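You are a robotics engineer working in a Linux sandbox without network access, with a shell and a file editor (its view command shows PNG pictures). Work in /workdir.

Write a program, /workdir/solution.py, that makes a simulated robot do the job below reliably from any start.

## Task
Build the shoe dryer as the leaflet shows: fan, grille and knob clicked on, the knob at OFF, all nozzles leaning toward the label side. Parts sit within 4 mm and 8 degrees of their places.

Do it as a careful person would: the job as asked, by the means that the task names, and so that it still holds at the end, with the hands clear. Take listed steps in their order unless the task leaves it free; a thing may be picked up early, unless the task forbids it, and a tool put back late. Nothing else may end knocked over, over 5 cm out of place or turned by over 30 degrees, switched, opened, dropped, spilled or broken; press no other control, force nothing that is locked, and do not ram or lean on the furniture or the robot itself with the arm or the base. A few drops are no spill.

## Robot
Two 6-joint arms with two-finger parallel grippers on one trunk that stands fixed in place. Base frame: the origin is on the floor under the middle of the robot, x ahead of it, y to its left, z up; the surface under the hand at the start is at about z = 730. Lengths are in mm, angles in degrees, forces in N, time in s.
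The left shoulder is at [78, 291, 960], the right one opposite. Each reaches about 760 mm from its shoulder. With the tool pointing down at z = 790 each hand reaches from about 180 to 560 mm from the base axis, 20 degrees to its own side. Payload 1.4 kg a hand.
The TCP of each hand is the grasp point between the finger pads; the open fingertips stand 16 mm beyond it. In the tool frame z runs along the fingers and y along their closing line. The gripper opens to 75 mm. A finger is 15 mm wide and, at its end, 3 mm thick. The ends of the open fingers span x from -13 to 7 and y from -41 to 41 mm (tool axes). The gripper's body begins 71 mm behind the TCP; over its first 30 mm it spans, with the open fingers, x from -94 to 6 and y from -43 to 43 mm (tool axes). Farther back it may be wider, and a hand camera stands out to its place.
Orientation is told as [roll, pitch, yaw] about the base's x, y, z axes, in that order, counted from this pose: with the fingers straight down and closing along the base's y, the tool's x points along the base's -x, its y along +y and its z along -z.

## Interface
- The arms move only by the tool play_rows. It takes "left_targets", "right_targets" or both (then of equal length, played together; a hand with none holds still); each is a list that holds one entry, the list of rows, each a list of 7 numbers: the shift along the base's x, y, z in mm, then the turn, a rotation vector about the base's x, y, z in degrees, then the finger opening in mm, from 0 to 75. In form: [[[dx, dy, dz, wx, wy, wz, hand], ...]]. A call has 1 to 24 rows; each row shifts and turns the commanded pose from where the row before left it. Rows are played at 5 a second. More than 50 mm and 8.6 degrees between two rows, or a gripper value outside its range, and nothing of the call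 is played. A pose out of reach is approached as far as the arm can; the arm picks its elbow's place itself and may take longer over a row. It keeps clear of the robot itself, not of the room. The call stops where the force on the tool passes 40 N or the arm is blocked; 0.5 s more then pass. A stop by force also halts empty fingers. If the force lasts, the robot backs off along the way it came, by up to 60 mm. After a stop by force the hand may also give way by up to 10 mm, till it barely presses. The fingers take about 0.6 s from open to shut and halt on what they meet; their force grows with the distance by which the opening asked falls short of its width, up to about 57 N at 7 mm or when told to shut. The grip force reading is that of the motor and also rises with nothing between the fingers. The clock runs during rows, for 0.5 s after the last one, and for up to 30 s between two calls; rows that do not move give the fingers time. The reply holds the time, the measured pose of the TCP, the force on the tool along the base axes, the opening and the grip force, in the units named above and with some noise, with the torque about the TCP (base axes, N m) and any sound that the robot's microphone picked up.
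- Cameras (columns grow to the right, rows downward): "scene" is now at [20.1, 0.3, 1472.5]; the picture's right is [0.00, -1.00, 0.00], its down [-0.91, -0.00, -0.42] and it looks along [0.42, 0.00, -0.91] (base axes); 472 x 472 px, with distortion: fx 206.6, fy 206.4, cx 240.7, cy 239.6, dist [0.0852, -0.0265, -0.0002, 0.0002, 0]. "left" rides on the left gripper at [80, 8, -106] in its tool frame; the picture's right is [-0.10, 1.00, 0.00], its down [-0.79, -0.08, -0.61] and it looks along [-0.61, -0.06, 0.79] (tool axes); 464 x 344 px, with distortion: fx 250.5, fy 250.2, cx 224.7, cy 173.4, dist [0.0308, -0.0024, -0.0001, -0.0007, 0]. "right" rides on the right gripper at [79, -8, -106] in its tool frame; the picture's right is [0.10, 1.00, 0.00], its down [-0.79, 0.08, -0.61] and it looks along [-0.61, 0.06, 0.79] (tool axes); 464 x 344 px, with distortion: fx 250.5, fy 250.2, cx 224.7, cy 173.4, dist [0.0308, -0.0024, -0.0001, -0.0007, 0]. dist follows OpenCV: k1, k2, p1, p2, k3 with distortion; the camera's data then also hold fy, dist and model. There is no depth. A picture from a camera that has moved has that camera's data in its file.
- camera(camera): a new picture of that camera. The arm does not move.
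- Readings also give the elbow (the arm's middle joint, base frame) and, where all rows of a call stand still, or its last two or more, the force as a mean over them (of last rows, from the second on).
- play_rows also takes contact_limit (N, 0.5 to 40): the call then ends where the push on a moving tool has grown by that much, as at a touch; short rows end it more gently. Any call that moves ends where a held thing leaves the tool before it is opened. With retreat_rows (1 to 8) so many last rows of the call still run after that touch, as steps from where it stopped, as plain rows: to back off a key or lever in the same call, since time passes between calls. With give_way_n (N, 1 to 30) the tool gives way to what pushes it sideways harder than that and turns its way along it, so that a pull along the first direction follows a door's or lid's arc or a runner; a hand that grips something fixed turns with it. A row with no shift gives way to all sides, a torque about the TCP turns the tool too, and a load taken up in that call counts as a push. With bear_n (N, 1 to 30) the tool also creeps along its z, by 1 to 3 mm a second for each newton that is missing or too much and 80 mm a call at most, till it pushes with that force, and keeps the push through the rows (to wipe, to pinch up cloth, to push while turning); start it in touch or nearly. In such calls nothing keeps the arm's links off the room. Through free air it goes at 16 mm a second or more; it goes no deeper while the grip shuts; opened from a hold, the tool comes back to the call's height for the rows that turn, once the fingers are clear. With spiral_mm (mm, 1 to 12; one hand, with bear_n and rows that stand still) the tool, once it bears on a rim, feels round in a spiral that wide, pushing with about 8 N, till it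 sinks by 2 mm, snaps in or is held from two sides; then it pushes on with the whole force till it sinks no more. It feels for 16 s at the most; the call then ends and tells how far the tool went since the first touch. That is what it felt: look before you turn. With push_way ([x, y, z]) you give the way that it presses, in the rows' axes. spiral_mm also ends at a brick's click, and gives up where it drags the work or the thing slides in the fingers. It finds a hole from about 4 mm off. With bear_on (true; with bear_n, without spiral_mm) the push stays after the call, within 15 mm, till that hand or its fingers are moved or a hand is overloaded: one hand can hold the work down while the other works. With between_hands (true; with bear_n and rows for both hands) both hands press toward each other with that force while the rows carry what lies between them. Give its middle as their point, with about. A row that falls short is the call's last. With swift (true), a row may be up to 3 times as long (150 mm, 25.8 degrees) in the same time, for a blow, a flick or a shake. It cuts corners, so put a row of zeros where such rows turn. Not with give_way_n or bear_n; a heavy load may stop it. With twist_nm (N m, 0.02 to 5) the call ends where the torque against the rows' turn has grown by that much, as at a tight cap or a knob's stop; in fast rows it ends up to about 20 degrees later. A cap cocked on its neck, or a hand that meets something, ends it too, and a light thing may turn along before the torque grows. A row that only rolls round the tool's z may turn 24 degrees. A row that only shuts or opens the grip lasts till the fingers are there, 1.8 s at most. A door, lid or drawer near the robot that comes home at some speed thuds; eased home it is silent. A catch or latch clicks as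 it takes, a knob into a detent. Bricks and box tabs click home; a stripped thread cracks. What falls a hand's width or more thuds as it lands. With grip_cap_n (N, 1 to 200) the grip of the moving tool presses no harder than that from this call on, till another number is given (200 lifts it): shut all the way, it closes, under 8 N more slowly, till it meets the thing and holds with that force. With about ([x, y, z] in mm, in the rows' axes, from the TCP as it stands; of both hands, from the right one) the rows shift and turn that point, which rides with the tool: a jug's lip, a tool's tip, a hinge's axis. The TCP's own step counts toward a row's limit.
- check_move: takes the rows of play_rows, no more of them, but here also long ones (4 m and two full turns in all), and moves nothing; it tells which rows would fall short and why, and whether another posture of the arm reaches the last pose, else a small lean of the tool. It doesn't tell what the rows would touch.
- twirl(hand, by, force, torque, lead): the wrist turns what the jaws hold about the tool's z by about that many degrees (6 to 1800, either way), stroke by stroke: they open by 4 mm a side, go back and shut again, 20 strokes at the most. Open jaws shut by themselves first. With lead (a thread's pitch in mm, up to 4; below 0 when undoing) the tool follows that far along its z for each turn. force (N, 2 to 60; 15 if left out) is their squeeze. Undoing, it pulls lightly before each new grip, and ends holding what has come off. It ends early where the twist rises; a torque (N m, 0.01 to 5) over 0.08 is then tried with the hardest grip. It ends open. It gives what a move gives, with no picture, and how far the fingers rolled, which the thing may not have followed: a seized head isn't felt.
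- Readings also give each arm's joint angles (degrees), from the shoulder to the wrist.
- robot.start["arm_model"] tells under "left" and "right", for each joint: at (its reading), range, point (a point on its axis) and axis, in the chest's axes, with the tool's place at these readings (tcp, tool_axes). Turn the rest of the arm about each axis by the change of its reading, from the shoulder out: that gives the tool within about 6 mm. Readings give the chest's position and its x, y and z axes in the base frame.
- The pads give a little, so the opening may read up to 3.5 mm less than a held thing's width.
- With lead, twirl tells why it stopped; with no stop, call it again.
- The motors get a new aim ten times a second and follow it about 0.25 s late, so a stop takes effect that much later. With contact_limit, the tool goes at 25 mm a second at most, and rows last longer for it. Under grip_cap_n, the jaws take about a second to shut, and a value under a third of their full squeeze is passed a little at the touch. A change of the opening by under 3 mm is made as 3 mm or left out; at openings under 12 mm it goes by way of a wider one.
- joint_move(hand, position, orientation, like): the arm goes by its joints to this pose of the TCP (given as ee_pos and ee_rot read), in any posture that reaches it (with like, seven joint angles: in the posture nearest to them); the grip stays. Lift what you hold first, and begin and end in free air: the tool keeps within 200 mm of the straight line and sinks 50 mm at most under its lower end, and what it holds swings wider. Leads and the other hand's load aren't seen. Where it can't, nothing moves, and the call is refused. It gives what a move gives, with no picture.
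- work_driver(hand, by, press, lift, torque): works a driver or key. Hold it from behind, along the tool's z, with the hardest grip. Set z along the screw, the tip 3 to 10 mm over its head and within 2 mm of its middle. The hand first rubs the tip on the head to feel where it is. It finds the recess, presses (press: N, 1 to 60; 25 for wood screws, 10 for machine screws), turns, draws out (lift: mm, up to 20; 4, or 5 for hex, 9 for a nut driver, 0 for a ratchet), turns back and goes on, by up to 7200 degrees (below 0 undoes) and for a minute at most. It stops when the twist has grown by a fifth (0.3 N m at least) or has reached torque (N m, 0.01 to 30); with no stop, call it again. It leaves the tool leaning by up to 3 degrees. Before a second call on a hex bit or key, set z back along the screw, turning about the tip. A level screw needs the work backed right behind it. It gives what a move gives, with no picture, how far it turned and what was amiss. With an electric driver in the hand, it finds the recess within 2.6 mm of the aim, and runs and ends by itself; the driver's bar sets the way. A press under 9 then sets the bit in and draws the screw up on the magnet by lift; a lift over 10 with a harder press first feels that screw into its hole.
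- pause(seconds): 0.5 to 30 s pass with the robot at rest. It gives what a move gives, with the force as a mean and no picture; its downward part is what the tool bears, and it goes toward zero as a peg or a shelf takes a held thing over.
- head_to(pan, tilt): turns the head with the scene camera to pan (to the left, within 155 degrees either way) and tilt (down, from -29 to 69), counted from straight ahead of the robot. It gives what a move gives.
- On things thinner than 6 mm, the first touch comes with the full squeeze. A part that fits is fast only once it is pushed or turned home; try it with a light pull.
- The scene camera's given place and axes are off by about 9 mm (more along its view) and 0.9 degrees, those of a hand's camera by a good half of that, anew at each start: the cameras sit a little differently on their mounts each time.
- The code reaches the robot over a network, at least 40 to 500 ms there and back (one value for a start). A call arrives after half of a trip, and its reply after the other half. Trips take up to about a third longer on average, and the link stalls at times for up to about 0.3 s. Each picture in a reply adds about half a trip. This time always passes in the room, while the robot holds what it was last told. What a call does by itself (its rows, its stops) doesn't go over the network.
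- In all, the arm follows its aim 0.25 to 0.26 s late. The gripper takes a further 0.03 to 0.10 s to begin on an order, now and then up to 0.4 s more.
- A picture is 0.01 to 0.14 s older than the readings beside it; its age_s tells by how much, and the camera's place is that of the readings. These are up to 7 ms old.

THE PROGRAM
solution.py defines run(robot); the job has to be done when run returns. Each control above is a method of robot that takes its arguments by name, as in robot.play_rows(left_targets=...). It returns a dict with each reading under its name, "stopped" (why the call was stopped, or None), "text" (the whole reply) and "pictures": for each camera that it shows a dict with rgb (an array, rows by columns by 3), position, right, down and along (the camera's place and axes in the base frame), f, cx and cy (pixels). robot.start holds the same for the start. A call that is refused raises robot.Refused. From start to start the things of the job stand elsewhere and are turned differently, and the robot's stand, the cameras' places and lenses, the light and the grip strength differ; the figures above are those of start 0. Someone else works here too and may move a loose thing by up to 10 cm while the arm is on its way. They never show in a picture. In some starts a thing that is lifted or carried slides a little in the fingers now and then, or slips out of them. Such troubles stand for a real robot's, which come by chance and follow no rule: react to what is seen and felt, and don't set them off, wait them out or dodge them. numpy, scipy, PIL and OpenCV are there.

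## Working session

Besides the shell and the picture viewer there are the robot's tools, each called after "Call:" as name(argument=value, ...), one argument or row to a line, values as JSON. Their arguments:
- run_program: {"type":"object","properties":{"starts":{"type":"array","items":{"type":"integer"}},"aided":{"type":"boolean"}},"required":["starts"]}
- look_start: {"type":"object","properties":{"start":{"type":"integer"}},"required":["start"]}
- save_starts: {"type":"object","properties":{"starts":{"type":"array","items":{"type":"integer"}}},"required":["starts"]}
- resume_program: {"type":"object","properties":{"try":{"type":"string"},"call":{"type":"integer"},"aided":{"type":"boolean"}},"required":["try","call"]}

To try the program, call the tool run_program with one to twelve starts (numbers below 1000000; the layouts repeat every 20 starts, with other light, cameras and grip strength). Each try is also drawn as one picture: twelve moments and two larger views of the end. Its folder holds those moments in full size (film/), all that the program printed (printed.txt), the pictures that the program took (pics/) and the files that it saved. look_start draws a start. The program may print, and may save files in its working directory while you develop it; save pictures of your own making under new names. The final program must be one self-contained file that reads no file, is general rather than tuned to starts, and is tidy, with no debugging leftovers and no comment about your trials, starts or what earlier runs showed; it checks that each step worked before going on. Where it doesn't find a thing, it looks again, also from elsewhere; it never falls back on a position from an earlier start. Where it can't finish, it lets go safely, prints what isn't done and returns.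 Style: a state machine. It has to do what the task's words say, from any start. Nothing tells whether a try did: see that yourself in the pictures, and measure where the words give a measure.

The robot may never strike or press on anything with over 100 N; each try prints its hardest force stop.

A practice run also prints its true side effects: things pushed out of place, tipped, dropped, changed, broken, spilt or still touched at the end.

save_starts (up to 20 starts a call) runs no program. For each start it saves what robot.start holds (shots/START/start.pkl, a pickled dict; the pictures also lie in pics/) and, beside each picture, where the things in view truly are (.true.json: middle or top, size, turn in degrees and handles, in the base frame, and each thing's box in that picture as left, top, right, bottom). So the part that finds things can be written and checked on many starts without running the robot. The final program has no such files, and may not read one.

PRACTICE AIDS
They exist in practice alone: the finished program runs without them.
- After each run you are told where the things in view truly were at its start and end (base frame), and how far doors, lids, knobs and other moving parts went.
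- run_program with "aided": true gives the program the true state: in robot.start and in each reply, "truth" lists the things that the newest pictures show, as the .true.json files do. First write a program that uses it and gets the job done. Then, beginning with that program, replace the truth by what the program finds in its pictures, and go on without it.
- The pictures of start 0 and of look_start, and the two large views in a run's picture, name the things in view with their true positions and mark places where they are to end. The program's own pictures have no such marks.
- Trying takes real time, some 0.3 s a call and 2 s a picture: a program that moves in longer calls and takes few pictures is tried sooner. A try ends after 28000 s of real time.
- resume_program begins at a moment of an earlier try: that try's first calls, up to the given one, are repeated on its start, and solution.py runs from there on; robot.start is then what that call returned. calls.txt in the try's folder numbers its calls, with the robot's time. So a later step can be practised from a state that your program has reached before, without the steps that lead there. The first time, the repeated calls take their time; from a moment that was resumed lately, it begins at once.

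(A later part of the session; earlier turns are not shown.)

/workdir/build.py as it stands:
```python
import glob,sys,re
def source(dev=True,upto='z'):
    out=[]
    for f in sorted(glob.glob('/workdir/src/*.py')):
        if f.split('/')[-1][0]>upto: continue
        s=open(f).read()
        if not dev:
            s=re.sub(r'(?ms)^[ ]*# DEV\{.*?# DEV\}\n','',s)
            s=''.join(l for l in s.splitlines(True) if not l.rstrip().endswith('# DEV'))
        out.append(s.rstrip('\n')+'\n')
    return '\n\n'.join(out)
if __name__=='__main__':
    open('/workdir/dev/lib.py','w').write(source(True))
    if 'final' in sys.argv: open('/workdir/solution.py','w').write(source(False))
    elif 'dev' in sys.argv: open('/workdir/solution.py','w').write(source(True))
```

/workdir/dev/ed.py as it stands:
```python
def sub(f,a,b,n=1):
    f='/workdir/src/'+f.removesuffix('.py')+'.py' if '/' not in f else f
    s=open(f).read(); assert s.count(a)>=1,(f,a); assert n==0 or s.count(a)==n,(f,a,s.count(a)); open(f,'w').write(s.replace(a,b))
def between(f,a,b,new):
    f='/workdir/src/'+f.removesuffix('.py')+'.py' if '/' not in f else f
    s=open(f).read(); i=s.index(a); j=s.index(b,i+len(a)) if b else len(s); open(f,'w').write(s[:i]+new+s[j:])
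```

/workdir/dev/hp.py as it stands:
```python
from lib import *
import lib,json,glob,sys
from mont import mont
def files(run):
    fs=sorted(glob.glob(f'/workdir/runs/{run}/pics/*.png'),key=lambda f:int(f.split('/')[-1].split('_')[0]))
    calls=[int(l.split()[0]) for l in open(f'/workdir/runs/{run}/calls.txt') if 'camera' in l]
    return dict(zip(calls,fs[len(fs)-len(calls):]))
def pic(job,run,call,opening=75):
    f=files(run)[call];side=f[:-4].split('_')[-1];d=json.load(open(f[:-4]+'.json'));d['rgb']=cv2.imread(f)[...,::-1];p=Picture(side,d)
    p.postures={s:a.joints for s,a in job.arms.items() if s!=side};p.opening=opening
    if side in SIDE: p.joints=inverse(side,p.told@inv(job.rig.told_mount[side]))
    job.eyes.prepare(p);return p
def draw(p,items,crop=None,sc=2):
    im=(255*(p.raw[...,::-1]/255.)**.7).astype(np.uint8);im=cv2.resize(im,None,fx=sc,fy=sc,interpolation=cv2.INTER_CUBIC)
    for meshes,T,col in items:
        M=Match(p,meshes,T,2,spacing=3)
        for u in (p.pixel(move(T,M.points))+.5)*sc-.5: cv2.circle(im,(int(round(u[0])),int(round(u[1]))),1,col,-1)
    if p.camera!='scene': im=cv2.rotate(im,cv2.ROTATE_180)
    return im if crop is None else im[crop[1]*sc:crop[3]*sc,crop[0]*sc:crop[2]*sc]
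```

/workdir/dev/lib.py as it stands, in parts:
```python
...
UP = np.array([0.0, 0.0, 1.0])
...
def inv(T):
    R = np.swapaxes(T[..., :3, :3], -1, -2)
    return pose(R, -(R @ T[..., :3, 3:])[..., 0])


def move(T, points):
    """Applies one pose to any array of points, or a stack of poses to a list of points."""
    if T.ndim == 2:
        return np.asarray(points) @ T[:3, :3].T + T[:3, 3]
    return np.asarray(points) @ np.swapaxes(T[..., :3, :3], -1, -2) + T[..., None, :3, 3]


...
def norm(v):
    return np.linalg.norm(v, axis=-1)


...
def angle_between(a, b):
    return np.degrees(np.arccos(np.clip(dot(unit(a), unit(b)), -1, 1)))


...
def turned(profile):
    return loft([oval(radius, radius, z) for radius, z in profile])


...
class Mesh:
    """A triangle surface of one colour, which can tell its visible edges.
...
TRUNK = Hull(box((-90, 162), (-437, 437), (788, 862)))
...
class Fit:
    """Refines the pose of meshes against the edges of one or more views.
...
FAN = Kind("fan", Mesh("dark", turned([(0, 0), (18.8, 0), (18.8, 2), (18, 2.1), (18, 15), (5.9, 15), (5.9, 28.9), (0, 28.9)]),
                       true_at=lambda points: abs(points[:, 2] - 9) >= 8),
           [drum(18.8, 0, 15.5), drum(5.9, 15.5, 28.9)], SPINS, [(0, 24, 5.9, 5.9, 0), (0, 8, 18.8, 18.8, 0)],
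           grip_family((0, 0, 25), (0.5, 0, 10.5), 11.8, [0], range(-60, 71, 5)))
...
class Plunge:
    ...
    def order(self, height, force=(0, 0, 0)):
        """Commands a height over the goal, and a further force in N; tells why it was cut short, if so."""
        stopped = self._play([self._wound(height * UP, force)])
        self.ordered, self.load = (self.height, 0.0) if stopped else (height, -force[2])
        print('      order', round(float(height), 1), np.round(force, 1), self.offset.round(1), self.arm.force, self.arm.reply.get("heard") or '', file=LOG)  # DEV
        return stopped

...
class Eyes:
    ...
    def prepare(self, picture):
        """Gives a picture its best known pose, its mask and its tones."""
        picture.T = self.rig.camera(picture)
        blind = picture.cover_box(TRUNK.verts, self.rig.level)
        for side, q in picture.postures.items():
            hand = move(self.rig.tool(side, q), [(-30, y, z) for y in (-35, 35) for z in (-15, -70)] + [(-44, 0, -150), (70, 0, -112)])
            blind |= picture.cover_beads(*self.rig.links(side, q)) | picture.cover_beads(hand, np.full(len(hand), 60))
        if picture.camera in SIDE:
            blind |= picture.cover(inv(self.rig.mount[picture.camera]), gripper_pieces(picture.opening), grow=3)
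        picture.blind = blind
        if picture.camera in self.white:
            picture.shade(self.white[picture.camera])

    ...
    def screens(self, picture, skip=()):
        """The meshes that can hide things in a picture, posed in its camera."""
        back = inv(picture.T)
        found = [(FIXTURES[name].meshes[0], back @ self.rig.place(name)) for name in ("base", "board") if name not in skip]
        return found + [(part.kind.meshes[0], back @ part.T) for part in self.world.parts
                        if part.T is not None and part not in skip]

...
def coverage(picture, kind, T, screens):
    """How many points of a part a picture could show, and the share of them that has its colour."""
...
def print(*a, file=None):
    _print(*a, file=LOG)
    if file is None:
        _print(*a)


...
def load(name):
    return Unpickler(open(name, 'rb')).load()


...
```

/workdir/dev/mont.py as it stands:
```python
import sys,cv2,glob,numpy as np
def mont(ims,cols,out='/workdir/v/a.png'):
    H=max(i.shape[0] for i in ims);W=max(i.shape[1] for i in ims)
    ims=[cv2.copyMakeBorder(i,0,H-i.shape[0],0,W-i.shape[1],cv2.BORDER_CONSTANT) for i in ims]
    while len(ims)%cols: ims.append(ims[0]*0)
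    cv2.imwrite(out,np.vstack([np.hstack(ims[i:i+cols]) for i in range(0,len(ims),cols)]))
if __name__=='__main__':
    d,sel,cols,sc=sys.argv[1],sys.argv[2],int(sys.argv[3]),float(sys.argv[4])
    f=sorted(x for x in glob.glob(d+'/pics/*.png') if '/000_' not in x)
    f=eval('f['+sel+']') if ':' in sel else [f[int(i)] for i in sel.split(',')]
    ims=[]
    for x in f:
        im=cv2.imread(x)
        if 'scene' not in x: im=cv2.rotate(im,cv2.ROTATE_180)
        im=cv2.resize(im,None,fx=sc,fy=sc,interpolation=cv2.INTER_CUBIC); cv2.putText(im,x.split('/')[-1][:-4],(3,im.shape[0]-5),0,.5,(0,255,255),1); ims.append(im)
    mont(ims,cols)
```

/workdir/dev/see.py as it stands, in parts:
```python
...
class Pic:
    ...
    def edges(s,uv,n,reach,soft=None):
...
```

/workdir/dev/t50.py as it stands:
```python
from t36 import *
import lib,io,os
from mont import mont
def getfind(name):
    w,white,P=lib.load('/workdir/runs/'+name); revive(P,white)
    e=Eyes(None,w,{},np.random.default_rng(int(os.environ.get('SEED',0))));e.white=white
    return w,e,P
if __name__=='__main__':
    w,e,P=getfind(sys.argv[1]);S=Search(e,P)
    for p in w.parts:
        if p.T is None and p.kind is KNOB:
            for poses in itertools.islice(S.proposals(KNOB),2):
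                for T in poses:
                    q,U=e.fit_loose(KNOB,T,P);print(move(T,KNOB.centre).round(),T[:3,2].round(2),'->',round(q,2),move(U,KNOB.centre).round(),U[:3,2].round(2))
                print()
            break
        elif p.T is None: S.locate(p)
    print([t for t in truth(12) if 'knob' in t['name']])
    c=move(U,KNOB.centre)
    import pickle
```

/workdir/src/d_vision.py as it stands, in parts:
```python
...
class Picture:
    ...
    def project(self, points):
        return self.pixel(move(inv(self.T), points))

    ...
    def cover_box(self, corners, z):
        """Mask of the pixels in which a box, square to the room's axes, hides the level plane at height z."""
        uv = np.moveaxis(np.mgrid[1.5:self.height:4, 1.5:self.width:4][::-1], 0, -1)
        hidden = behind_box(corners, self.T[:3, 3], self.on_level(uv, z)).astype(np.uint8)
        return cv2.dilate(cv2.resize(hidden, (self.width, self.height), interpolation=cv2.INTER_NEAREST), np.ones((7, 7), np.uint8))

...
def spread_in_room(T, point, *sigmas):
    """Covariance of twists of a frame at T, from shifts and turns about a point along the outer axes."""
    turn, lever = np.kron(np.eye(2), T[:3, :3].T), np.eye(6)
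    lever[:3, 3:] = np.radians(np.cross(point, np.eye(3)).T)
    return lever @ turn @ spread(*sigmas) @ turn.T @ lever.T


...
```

View /workdir/v/a.png

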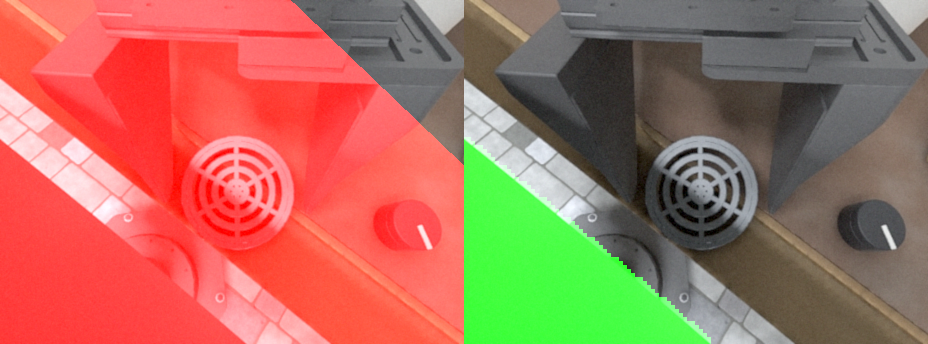

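```bash
cd /workdir; sed -n 1,103p src/b_mesh.py; cat dev/t57.py; cat dev/t63.py; cat dev/b.sh; grep -n "fan\|^[0-9]* [A-Z]" runs/042_start22/log.txt | head -60 | cut -c1-150
```

```text
# ---------------------------------------------------------------- meshes


def oval(a, b, z, x=0.0, y=0.0, count=36):
    t = np.arange(count) * 2 * np.pi / count
    return np.c_[x + a * np.cos(t), y + b * np.sin(t), np.full(count, float(z))]


def rounded(a, b, radius, z, x=0.0, y=0.0, count=7):
    t = np.linspace(0, np.pi / 2, count)
    corners = [np.c_[sx * (a - radius) + radius * np.cos(t + k * np.pi / 2),
                     sy * (b - radius) + radius * np.sin(t + k * np.pi / 2)]
               for k, (sx, sy) in enumerate([(1, 1), (-1, 1), (-1, -1), (1, -1)])]
    return np.c_[np.vstack(corners) + [x, y], np.full(4 * count, float(z))]


def box(xs, ys, zs):
    return np.array(list(itertools.product(xs, ys, zs)), float)


def loft(rings):
    """Triangles between successive rings; they face outward where the rings rise."""
    A, B = np.array(rings[:-1]), np.array(rings[1:])
    A1, B1 = np.roll(A, -1, 1), np.roll(B, -1, 1)
    return np.concatenate([np.stack([A, A1, B1], 2), np.stack([A, B1, B], 2)]).reshape(-1, 3, 3)


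def solid(rings):
    first, last = (np.broadcast_to(ring.mean(0), ring.shape) for ring in (rings[0], rings[-1]))
    return loft([first, *rings, last])


def turned(profile):
    return loft([oval(radius, radius, z) for radius, z in profile])


def plate(outer, holes):
    """A level face between a convex outline and convex holes."""
    points = np.vstack([outer, *holes])
    owner = np.concatenate([np.full(len(ring), i) for i, ring in enumerate([outer, *holes])])
    faces = Delaunay(points[:, :2]).simplices
    low, high = owner[faces].min(1), owner[faces].max(1)
    return points[faces[(low == 0) | (low != high)]]


class Mesh:
    """A triangle surface of one colour, which can tell its visible edges.

    A test may be given for the points at which it is true to the real shape; elsewhere it only sketches it.
    """

    def __init__(self, colour, *patches, true_at=None):
        self.colour, self.true_at = colour, true_at
        tris = np.concatenate(patches)
        normals = np.cross(tris[:, 1] - tris[:, 0], tris[:, 2] - tris[:, 0])
        self.keep = norm(normals) > 1e-7
        self.tris, self.normals = tris[self.keep], unit(normals[self.keep])
        corners = self.tris.reshape(-1, 3)
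        _, self.first, faces = np.unique(np.round(corners, 4) + 0.0, axis=0, return_index=True, return_inverse=True)
        self.verts = corners[self.first]
        faces = faces.reshape(-1, 3)
        edges = np.sort(np.stack([faces, np.roll(faces, -1, 1)], 2).reshape(-1, 2), 1)
        order = np.lexsort(edges.T)
        shared = np.flatnonzero((edges[order][1:] == edges[order][:-1]).all(1))
        self.edges = edges[order][shared]
        self.sides = np.c_[order[shared], order[shared + 1]] // 3
        self.sharp = dot(*self.normals[self.sides.T]) < 0.5
        self.centre = (self.verts.min(0) + self.verts.max(0)) / 2
        self.radius = norm(self.verts - self.centre).max()

    def hides(self, eye, points, slack=2.0):
        """Which points lie behind the surface as seen from the eye."""
        rays, to_centre = points - eye, self.centre - eye
        length = norm(rays)
        near = np.flatnonzero(norm(np.cross(rays, to_centre)) < self.radius * length)
        hidden = np.zeros(len(points), bool)
        if len(near):
            tris = self.tris[dot(self.normals, eye - self.tris[:, 0]) > 1e-3] - eye
            dual = np.cross(np.roll(tris, -1, 1), np.roll(tris, -2, 1))
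            dual = (dual / dot(dual[:, 0], tris[:, 0])[:, None, None]).astype(np.float32)
            a, b, c = (rays[near].astype(np.float32) @ dual[:, k].T for k in range(3))
            limit = (length / (length - slack))[near, None]
            hidden[near] = ((np.minimum(np.minimum(a, b), c) >= 0) & (a + b + c > limit)).any(1)
        return hidden

    def outline(self, eye, step):
        """Points on the visible edges, step radians apart; their normals; which are silhouette."""
        front = (dot(self.normals, eye - self.tris[:, 0]) > 0)[self.sides]
        rim = front[:, 0] != front[:, 1]
        chosen = np.flatnonzero(rim | (self.sharp & front.all(1)))
        A, B = self.verts[self.edges[chosen].T]
        across = np.cross(unit(A - eye), unit(B - eye))
        ends = np.cumsum(norm(across))
        marks = np.arange(step / 2, ends[-1], step)
        i = np.searchsorted(ends, marks)
        share = ((ends[i] - marks) / norm(across)[i])[:, None]
        points, normals = A[i] * share + B[i] * (1 - share), unit(across[i])
        normals *= np.sign(dot(normals, self.normals[self.sides[chosen[i]]].sum(1)))[:, None]
        seen = ~self.hides(eye, points + 0.25 * normals)
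        self.last = self.edges[chosen[i]][seen], share[seen]  # DEV
        return points[seen], normals[seen], rim[chosen[i]][seen]


from t50 import *
from hp import draw,mont
w,e,P=getfind(sys.argv[1]);c=np.array([211.,104,752]);k=FAN
S=Search(e,P)
res=[]
for tilt in (0,15,29,45):
  for hd in (180,):
    T=pose(rz(hd)@ry(tilt));T=shifted(T,c-move(T,k.centre));q,U=e.fit_loose(k,T,P);print(tilt,round(q,2),move(U,k.centre).round(),U[:3,2].round(2));res.append((q,U))
for poses in itertools.islice(S.proposals(k),1):
  for T in poses:
    q,U=e.fit_loose(k,T,P);print('prop',move(T,k.centre).round(),T[:3,2].round(2),round(q,2),move(U,k.centre).round(),U[:3,2].round(2))
q,U=max(res,key=lambda r:r[0]);ims=[]
for p in sorted(P,key=lambda p:norm(p.T[:3,3]-c)):
    sh,_=coverage(p,k,U,e.screens(p))
    if sh>.45 and len(ims)<6:
        u=p.project(c);u=u if p.camera=='scene' else np.array([p.width,p.height])-u;x,y=np.clip(u-35,0,[p.width-70,p.height-70]).astype(int)
        ims.append(draw(p,[(k.meshes,inv(p.T)@U,(0,255,0))],(x,y,x+70,y+70),6));print(norm(p.T[:3,3]-c).round())
mont(ims,3)
from t62 import *
import os
if os.environ.get('FULL'): FAN.meshes[0].true_at=None
class L:
    def write(s,t):
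        if t.strip(): s.t=getattr(s,'t','')+t+' '
lib.LOG=L()
for a in (FIRST+['041_start22/find326.pkl'])[int(sys.argv[1])::2]:
    t=[t for t in truth(int(a.split('/')[0].split('start')[1])%20) if 'rotor' in t['name']]
    if not t: continue
    t=t[0];w,e,P=getfind(a)
    f=f'/tmp/fan_{a.replace("/","_")}'
    if os.path.exists(f): Ts=pickle.load(open(f,'rb'))
    else:
        S=Search(e,P)
        for p in w.parts:
            if p.T is None and p.kind in (LONG_TUBE,SHORT_TUBE,GRILLE): S.locate(p,.52)
        Ts=[p.T for p in w.parts];pickle.dump(Ts,open(f,'wb'))
    for p,T in zip(w.parts,Ts): p.T=T
    S=Search(e,P);p=next(p for p in w.parts if p.kind is FAN);lib.LOG.t='';S.locate(p,0)
    print(a,lib.LOG.t,(p.centre-t['centre']).round(),round(angle_between(p.T[:3,2],UP)),t['tilt'])
s=$1; shift; (OMP_NUM_THREADS=1 python3 $s 0 "$@" > /tmp/o0.txt &  OMP_NUM_THREADS=1 python3 $s 1 "$@" > /tmp/o1.txt; wait); cat /tmp/o0.txt /tmp/o1.txt | sort | tr -s ' '
1:0 CALIBRATE 0.0
2:67 FIND 132.4
9:    fan [0.47, 0.14, 0.11, 0.09] [216. 107. 752.]
17:138 FIND 272.3
19:    fan [0.37, 0.14, 0.27, 0.18] [220. 106. 752.]
20:195 FIND 406.0
22:    fan [0.42, 0.42] [217. 106. 751.]
23:257 CHOOSE 532.9
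24:   fan [(8.9, [('left', [223.0, 105.0, 738.0], 4), ('left', [324.0, 202.0, 740.0], 30), ('right', [324.0, 202.0, 740.0], 25), ('right', [480.0, 44.
25:258 PICK 532.9
26:    refit fan False 6 0.01 [-0.7  1.3  0.  -1.1 -0.7 -0.3] -0.0
27:    shot 000 fan
28:PICK: the fan is not where it was
29:262 RECOVER 553.0
30:262 FIND 553.0
32:    in seat fan 0.02 [ 0.7  1.5  0.3  0.3 -0.2  0. ]
33:    fan [0.31, 0.18, 0.21] [216. 106. 752.]
34:295 FIND 619.4
36:    in seat fan 0.02 [ 0.5  1.2  0.2  0.2 -0.1 -0. ]
37:    fan [0.3, 0.18, 0.2] [217. 108. 752.]
38:358 FIND 734.4
40:    in seat fan 0.02 [ 0.5  1.3  0.2  0.2 -0.1 -0. ]
41:    fan [0.47, 0.18, 0.21, 0.0] [216. 107. 752.]
42:428 CHOOSE 850.9
43:   fan [(13.1, [('right', [223.0, 106.0, 739.0], 14), ('right', [263.0, -218.0, 740.0], 30), ('left', [263.0, -218.0, 740.0], 25), ('left', [479.0,
44:429 PICK 850.9
45:    refit fan False 0 0.0 [0. 0. 0. 0. 0. 0.] 0.0
46:    shot 001 fan
47:PICK: the fan is not where it was
48:433 RECOVER 868.5
49:433 FIND 868.5
51:    in seat fan 0.02 [ 0.5  1.3  0.2  0.2 -0.1 -0. ]
52:    fan [0.3, 0.22, 0.28, 0.22] [216. 107. 751.]
53:456 FIND 915.5
55:    in seat fan 0.02 [ 0.5  1.3  0.2  0.3 -0.1 -0. ]
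56:    fan [0.38, 0.1] [215. 108. 752.]
57:520 FIND 1040.5
59:    in seat fan 0.02 [ 0.5  1.4  0.2  0.3 -0.1 -0. ]
60:    fan [0.28, 0.2, 0.19, 0.22] [220. 106. 750.]
61:586 CHOOSE 1175.2
62:587 FIND 1175.2
64:    in seat fan 0.02 [ 0.5  1.3  0.2  0.2 -0.1  0. ]
65:    fan [0.29, 0.36, 0.36, 0.2] [463.  42. 819.]
66:614 FIND 1237.2
68:    in seat fan 0.02 [ 0.7  1.5  0.3  0.3 -0.2  0. ]
69:    fan [0.35, 0.2, 0.19] [217. 105. 752.]
70:672 FIND 1360.0
72:    in seat fan 0.02 [ 0.5  1.3  0.2  0.2 -0.1 -0. ]
73:    fan [0.36, 0.24, 0.19, 0.1] [216. 107. 752.]
74:740 CHOOSE 1497.2
75:741 FIND 1497.2
77:    in seat fan 0.02 [ 0.7  1.5  0.3  0.3 -0.2  0. ]
78:    fan [0.28, 0.18, 0.36, 0.22] [463.  42. 819.]
79:767 FIND 1554.7
81:    in seat fan 0.02 [ 0.7  1.4  0.3  0.3 -0.2  0. ]
82:    fan [0.3, 0.32, 0.24] [377.  43. 818.]
83:829 FIND 1678.0
85:    in seat fan 0.02 [ 0.5  1.2  0.2  0.2 -0.1  0. ]
86:    fan [0.34, 0.12, 0.2, 0.17] [216. 107. 751.]
87:892 CHOOSE 1793.6
```

```bash
cd /workdir/dev; cat t50.py | head -20; cat > t65.py <<'E'
from t50 import *
from hp import draw,mont,pic
import glob
ims=[]
job=load('/workdir/runs/042_start22/state257.pkl')
fan=next(p for p in job.world.parts if p.kind is FAN)
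print(fan.centre, fan.T[:3,2])
def crop(p,c,items,h=45,sc=5):
    u=p.project(c);u=u if p.camera=='scene' else np.array([p.width,p.height])-u;x,y=np.clip(u-h,0,[p.width-2*h,p.height-2*h]).astype(int)
    return draw(p,items,(x,y,x+2*h,y+2*h),sc)
from hp import files
fs=files('042_start22')
L=[]
for c in fs:
    if 60<c<440:
        p=pic(job,'042_start22',c)
        if p.camera!='scene' and coverage(p,FAN,fan.T,job.eyes.screens(p,[fan]))[0]>.8: L.append((norm(p.T[:3,3]-fan.centre),c,p))
L.sort(key=lambda l:l[0])
print([(round(l[0]),l[1]) for l in L])
for d,c,p in L[:8]: ims.append(crop(p,fan.centre,[],40,5))
mont(ims,4)
E
python3 t65.py
```

```text
from t36 import *
import lib,io,os
from mont import mont
def getfind(name):
    w,white,P=lib.load('/workdir/runs/'+name); revive(P,white)
    e=Eyes(None,w,{},np.random.default_rng(int(os.environ.get('SEED',0))));e.white=white
    return w,e,P
if __name__=='__main__':
    w,e,P=getfind(sys.argv[1]);S=Search(e,P)
    for p in w.parts:
        if p.T is None and p.kind is KNOB:
            for poses in itertools.islice(S.proposals(KNOB),2):
                for T in poses:
                    q,U=e.fit_loose(KNOB,T,P);print(move(T,KNOB.centre).round(),T[:3,2].round(2),'->',round(q,2),move(U,KNOB.centre).round(),U[:3,2].round(2))
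                print()
            break
        elif p.T is None: S.locate(p)
    print([t for t in truth(12) if 'knob' in t['name']])
    c=move(U,KNOB.centre)
    import pickle
[217.   105.81 750.83] [-0.44  0.02  0.9 ]
[(172, 262), (211, 387), (214, 159), (214, 385), (217, 227), (220, 273), (221, 276), (223, 382), (224, 270), (226, 319), (228, 231), (230, 162), (231, 316), (234, 322), (235, 279), (244, 165), (304, 108), (309, 103), (314, 111), (352, 211), (385, 285), (396, 97), (406, 94), (420, 173), (430, 120), (437, 398), (593, 251)]
```

View /workdir/v/a.png

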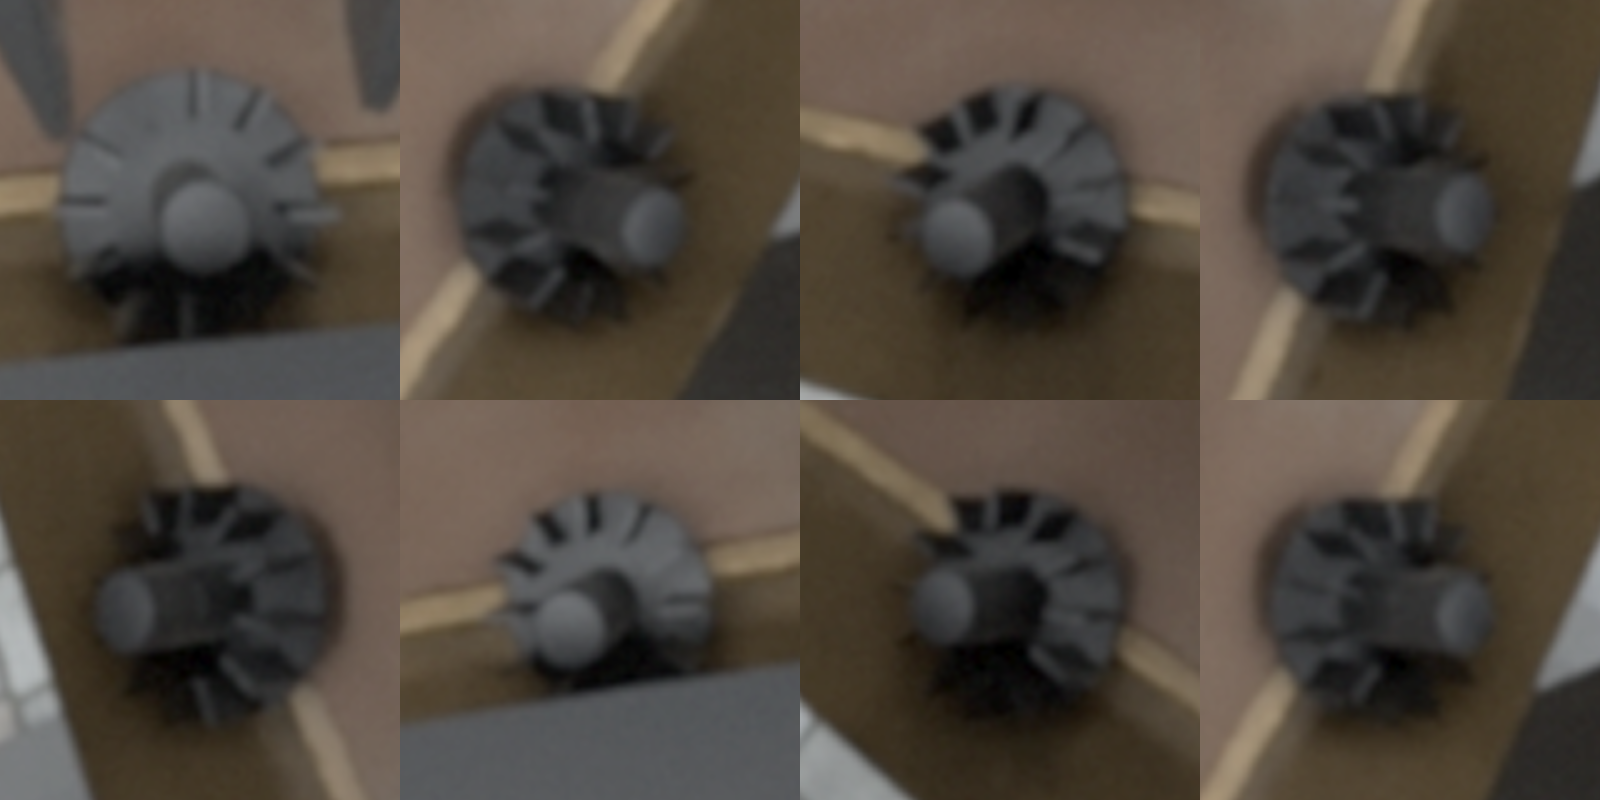

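```bash
cd /workdir/dev; cat > t66.py <<'E'
from t50 import *
from hp import draw,mont,pic,files
import glob,os
def variant(v):
    if v==0: return Mesh("dark", turned([(0, 0), (18.8, 0), (18.8, 2), (18, 2.1), (18, 15), (5.9, 15), (5.9, 28.9), (0, 28.9)]), true_at=lambda points: abs(points[:, 2] - 9) >= 8)
    if v==1: return Mesh("dark", turned([(0, 0), (18.8, 0), (18.8, 2), (18, 2.1), (14, 15), (5.9, 15), (5.9, 28.9), (0, 28.9)]), true_at=lambda points: abs(points[:, 2] - 9.5) >= 7.47)
    if v==2: return Mesh("dark", turned([(0, 0), (18.8, 0), (18.8, 2), (5.9, 2), (5.9, 28.9), (0, 28.9)]), true_at=lambda points: abs(points[:, 2] - 9.5) >= 7.47)
if __name__=='__main__':
  job=load('/workdir/runs/042_start22/state257.pkl')
  fan=next(p for p in job.world.parts if p.kind is FAN);T0=fan.T;fan.T=None
  fs=files('042_start22')
  P=[pic(job,'042_start22',c) for c in fs if 60<c<440 and c!=262]
  P=[p for p in P if p.camera!='scene']
  p0=pic(job,'042_start22',262,30)
  ims=[]
  def crop(p,c,items,h=40,sc=5):
    u=p.project(c);u=u if p.camera=='scene' else np.array([p.width,p.height])-u;x,y=np.clip(u-h,0,[p.width-2*h,p.height-2*h]).astype(int)
    return draw(p,items,(x,y,x+2*h,y+2*h),sc)
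  P.sort(key=lambda p:norm(p.T[:3,3]-move(T0,FAN.centre)))
  for v in (0,1,2):
    m=variant(v)
    for rough in (True,False):
      views=[(p,inv(p.T),job.eyes.screens(p),.8) for p in P if coverage(p,FAN,T0,[])[0]>.45][:5]
      f=Fit(views,[m],T0,spread_in_room(T0,FAN.centre,6,6,4,10,10,12),rough=rough)
      g=Fit([(p0,inv(p0.T),[],.01)],[m],T0,spread_in_room(T0,FAN.centre,3,3,1.2,5,5,4),rough=rough)
      print(v,rough,f.count,round(f.quality,2),move(f.T,FAN.centre).round(1),round(angle_between(f.T[:3,2],UP)),'|',g.count,round(g.quality,2),move(g.T,FAN.centre).round(1),round(angle_between(g.T[:3,2],UP)))
    ims+=[crop(p0,move(T0,FAN.centre),[([m],inv(p0.T)@g.T,(0,255,0))])]+[crop(w[0],move(T0,FAN.centre),[([m],inv(w[0].T)@f.T,(0,255,0))]) for w in views[:3]]
  mont(ims,4)
E
python3 t66.py
```

```text
0 True 310 0.35 [218.1 106.3 748.4] 20 | 87 0.54 [216.4 106.7 750.9] 27
0 False 127 0.59 [215.1 106.6 749.2] 30 | 7 0.06 [216.6 104.9 750.8] 26
1 True 278 0.29 [216.5 106.5 750.7] 30 | 66 0.41 [216.6 106.7 750.9] 26
1 False 201 0.46 [215.9 106.5 749.5] 32 | 65 0.44 [216.8 106.7 750.9] 27
2 True 256 0.42 [215.4 106.7 750.7] 29 | 58 0.43 [215.1 105.7 750.7] 30
2 False 228 0.48 [215.4 106.7 750.7] 29 | 56 0.43 [215.1 105.7 750.7] 30
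```

View /workdir/v/a.png

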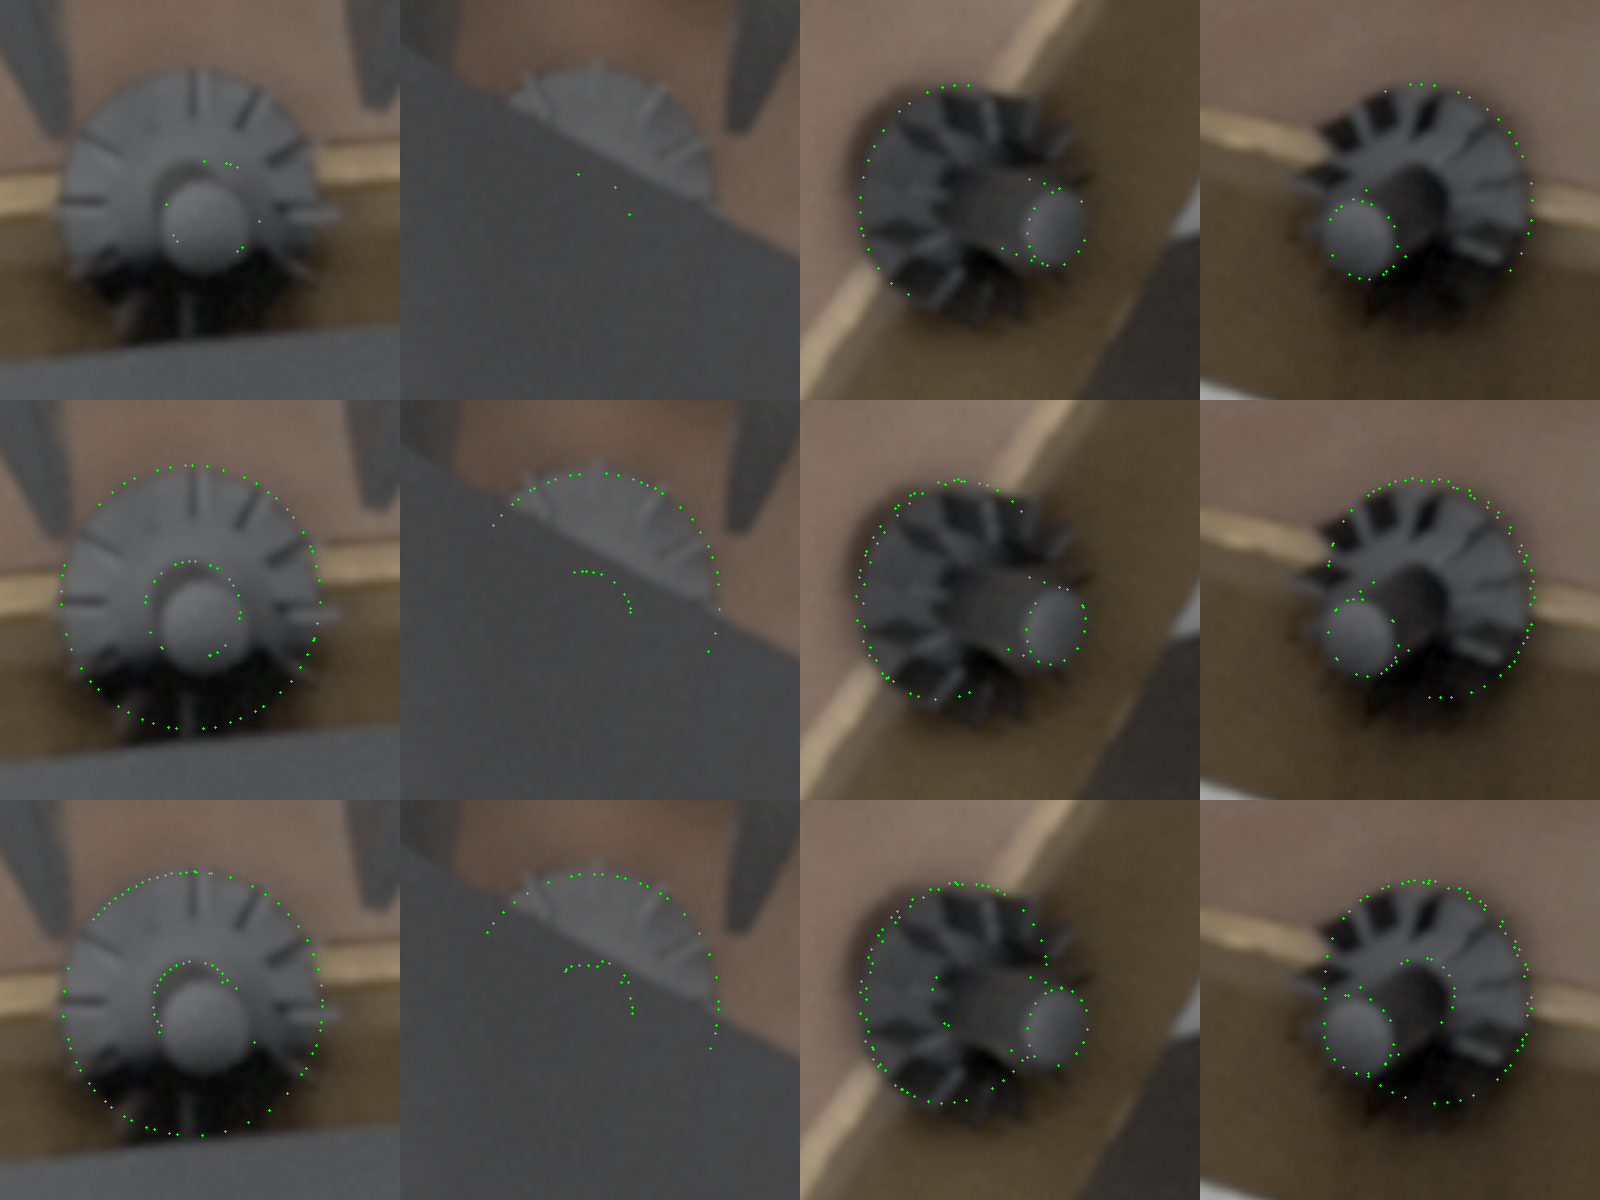

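```bash
cd /workdir/dev; cat b59.sh; sed -n 1,40p t59.py | cut -c1-220; sh b59.sh > /tmp/b59_before.txt; tail -12 /tmp/b59_before.txt | cut -c1-200
```

```text
(OMP_NUM_THREADS=1 python3 t59.py 0 > /tmp/o0.txt &  OMP_NUM_THREADS=1 python3 t59.py 1 > /tmp/o1.txt; wait); cat /tmp/o0.txt /tmp/o1.txt | sort -n -k1,1 -k2,2 | tr -s ' '
from hp import *
import pickle,time
class L:
    def write(s,t):
        if t.strip(): s.t=getattr(s,'t','')+t+' '
lib.LOG=L();J=Arm.joints
out={}
for run,n,c in pickle.load(open('holds.pkl','rb'))[int(sys.argv[1])::2]:
    Arm.joints=J
    job=lib.load(f'/workdir/runs/{run}/state{n}.pkl');arm=job.busy_arm;p=pic(job,run,c,arm.width);hold=arm.held;kind=hold.part.kind
    Arm.joints=property(lambda s,q=p.joints:q);job.eyes.shoot=lambda s:p
    H=hold.first=hold.T;pads=move(inv(H),(0,0,9));d=lambda A,T:step_between(A@pose(p=pads),T@pose(p=pads))
    lib.LOG.t='';t=time.time();r=job.eyes.see_hold(arm,*STEADY);T=hold.T;txt=lib.LOG.t;t=time.time()-t
    down=-arm.tool[2,:3]*(1,0,1);errs=[]
    for s,rot in ((3,0),(5.5,2),(9,-3)):
        hold.T=hold.first=shifted(pose(ry(rot),(0,0,9))@pose(p=(0,0,-9))@T,-s*down);job.eyes.see_hold(arm,*STEADY);errs.append(round(float(norm((arm.tool[:3,:3]@(hold.T[:3,3]-T[:3,3]))*(1,1,.4))),1))
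    if norm(d(H,T))>1.5 or max(errs)>1.5 or r is None : print(run[-2:],n,kind.name,txt,'None' if r is None else '','synthetic',errs,round(t,1))
    out[run,n]=(H,T,0,0)
pickle.dump(out,open(f'holdbest{sys.argv[1]}.pkl','wb'))
23 610 short tube hold [(37, 69), (37, 69), (35, 68)] [-0.1 0. 0.1 0.1 -0.1 -0.1] -0.24 synthetic [0.0, 0.2, 1.6] 0.5
25 424 knob hold [(30, 39), (30, 37)] [-0.1 0. 0. 0.1 0.1 -0. ] -0.29 line 0.91 8.7 -6.3 synthetic [0.4, 0.5, 0.8] 0.2
25 497 long tube hold [(40, 79), (40, 79), (37, 96)] [-0. 0. -0. 0.1 0. -0.1] -0.01 synthetic [0.9, 1.5, 2.1] 0.6
25 555 long tube hold [(61, 67)] [ 0. -0. -0. -0. -0.1 -0. ] 0.08 synthetic [0.2, 1.1, 2.7] 0.0
25 858 small nozzle hold [(-44, 67), (-38, 64), (-24, 64), (11, 54)] [ -6.3 -0.2 11.8 3.3 -30.4 -3.6] -0.04 synthetic [17.6, 1.4, 2.0] 1.8
25 862 small nozzle hold [(6, 54), (6, 54), (5, 56), (24, 51)] [-9.6 -2.8 7.9 -8.4 18.5 -3.2] -0.15 synthetic [0.8, 1.8, 0.9] 1.9
25 1019 small nozzle hold [(28, 46), (34, 46)] [-0.3 0.1 1.1 0.1 0.4 0.2] 0.04 synthetic [0.9, 1.3, 2.8] 0.1
25 1069 small nozzle hold [(6, 58), (8, 57), (18, 51), (35, 51)] [-2.8 -0.1 2.5 -0.5 4.2 -1.8] 0.02 synthetic [0.2, 0.3, 0.4] 2.1
25 1116 small nozzle hold [(9, 62), (10, 62), (13, 61), (35, 56)] [-3.1 -0.1 2.8 -0.6 4.6 -0.6] 0.05 synthetic [0.2, 0.2, 0.2] 2.1
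27 468 long tube hold [(24, 70), (23, 70), (23, 73), (28, 71)] [-0. -0. -0.2 0.6 0.3 -0.3] 0.23 synthetic [1.5, 3.8, 1.0] 2.0
27 604 short tube hold [(55, 81), (56, 81)] [-0. -0. -0. 0.1 -0. -0. ] -0.33 synthetic [0.0, 0.2, 1.6] 0.1
27 1018 large nozzle hold [(29, 94), (31, 92), (44, 91), (53, 94)] [ 1.3 0.1 -2.1 -3.2 0.9 3.6] -0.0 synthetic [0.2, 0.6, 0.3] 2.4
```

```bash
cd /workdir/dev; cat > /tmp/e1.py <<'E'
from ed import *
sub('b_mesh','''        shared = np.flatnonzero((edges[order][1:] == edges[order][:-1]).all(1))
''','''        shared = np.flatnonzero((edges[order][1:] == edges[order][:-1]).all(1))
        shared = shared[np.argsort(order[shared])]
''')
sub('i_eyes','picture.cover_box(TRUNK.verts, self.rig.level)','picture.cover_box(TRUNK.verts + 3 * np.sign(TRUNK.verts - TRUNK.verts.mean(0)), self.rig.level)')
E
PYTHONPATH=. python3 /tmp/e1.py; cd ..; python3 build.py; cd dev; python3 t66.py; wc -l /tmp/b59_before.txt; sh b59.sh > /tmp/b59_after.txt; wc -l /tmp/b59_after.txt; cut -c1-170 /tmp/b59_after.txt
```

```text
0 True 309 0.36 [218.2 106.  748. ] 22 | 68 0.46 [216.6 106.8 750.9] 26
0 False 150 0.52 [215.3 106.9 749.8] 30 | 14 0.04 [216.7 106.9 750.8] 26
1 True 280 0.29 [216.1 106.7 749.7] 33 | 58 0.45 [216.5 106.6 751. ] 26
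1 False 203 0.49 [215.7 106.9 749.9] 31 | 56 0.47 [216.8 106.7 750.9] 27
2 True 271 0.39 [215.2 107.1 750.3] 30 | 58 0.43 [216.4 106.6 750.7] 25
2 False 240 0.44 [215.2 107.1 750.3] 30 | 57 0.43 [216.4 106.6 750.7] 25
24 /tmp/b59_before.txt
20 /tmp/b59_after.txt
20 424 long tube hold [(41, 70), (41, 69), (42, 70)] [ 0. -0.1 0.2 -0.2 -0.1 0. ] -0.29 synthetic [0.1, 1.9, 2.8] 0.4
21 559 long tube hold [(47, 65), (48, 65)] [ 0.2 0. 0.3 -0. -0.2 -0. ] 0.07 synthetic [0.9, 0.6, 2.7] 0.1
21 629 short tube hold [(6, 84), (61, 85)] [ 2.3 -0.1 6.2 1. -0.7 -0.1] -0.34 synthetic [0.1, 0.4, 1.3] 0.1
21 780 short tube hold [(17, 81), (19, 81), (22, 89), (29, 88)] [ 0.1 0. -0. 0. 0.1 -0.1] 0.12 synthetic [0.3, 0.9, 2.5] 1.7
21 930 short tube hold [(12, 81), (16, 81), (17, 90), (24, 88)] [-0. 0. -0.1 -0. -0.1 -0. ] 0.04 synthetic [0.7, 0.9, 3.0] 1.8
21 1124 short tube hold [(16, 81), (20, 82), (24, 90), (27, 93)] [ 0. 0. -0. 0. 0.1 -0.1] 0.11 synthetic [0.3, 0.9, 3.1] 1.8
21 1320 short tube hold [(9, 75), (11, 75), (12, 77), (12, 79)] [ 0.1 0. 0.1 -0.1 -0.2 0.1] -0.1 synthetic [1.0, 0.5, 2.2] 1.8
21 1984 large nozzle hold [(18, 35), (19, 32), (22, 28)] [ 0. -0. -0.1 -0.1 -0. 0.1] 0.04 synthetic [0.4, 1.4, 1.8] 0.4
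21 2058 large nozzle hold [(77, 107), (77, 107)] [ 0.3 0.1 -0.3 0.4 0.2 0. ] 0.27 synthetic [0.2, 1.2, 1.7] 0.1
23 550 long tube hold [(47, 74), (47, 74)] [ 0.2 0. 0.2 0.1 -0.2 -0.2] -0.13 synthetic [0.3, 1.6, 2.3] 0.1
25 424 knob hold [(29, 39), (30, 40)] [-0.1 0. 0. 0.1 0.1 -0. ] -0.29 line 0.91 8.9 -6.5 synthetic [0.3, 0.7, 0.6] 0.1
25 497 long tube hold [(42, 80), (42, 80), (37, 99)] [-0. 0. -0. 0.1 -0.1 -0.1] -0.01 synthetic [0.9, 3.0, 1.9] 0.6
25 555 long tube hold [(60, 70)] [-0. -0. -0.1 -0.1 -0.1 -0. ] 0.08 synthetic [0.3, 1.8, 2.1] 0.0
25 858 small nozzle hold [(-38, 65), (-41, 63), (-26, 61), (9, 51)] [ -5.4 -0.1 10.5 3.5 -32.2 -3.8] -0.03 synthetic [0.7, 1.5, 1.6] 1.9
25 862 small nozzle hold [(4, 52), (6, 50), (7, 52), (22, 54)] [-10.5 -3.7 9. -8.9 22.5 -1.2] -0.15 synthetic [1.0, 1.7, 4.2] 1.7
25 1019 small nozzle hold [(34, 45), (36, 45)] [ 0.1 0. -0.3 -0. -0.1 0.1] -0.07 synthetic [1.4, 1.2, 1.9] 0.1
25 1069 small nozzle hold [(10, 64), (12, 64), (21, 58), (39, 56)] [-2.6 -0.1 2.2 -0.5 4.1 -1.6] 0.01 synthetic [0.2, 0.3, 0.3] 1.8
25 1116 small nozzle hold [(13, 64), (12, 64), (14, 62), (39, 57)] [-3.2 -0.1 2.9 -0.6 4.7 -0.6] 0.04 synthetic [0.2, 0.1, 0.3] 2.1
27 468 long tube hold [(23, 72), (23, 73), (22, 72), (27, 73)] [-0. -0. -0.1 0.6 0.3 -0.3] 0.22 synthetic [1.5, 3.8, 1.1] 1.8
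27 1018 large nozzle hold [(31, 93), (32, 94), (48, 94)] [ 0.9 0.2 -1.5 -1.8 0.5 2. ] 0.09 synthetic [0.4, 0.6, 0.3] 0.6
```

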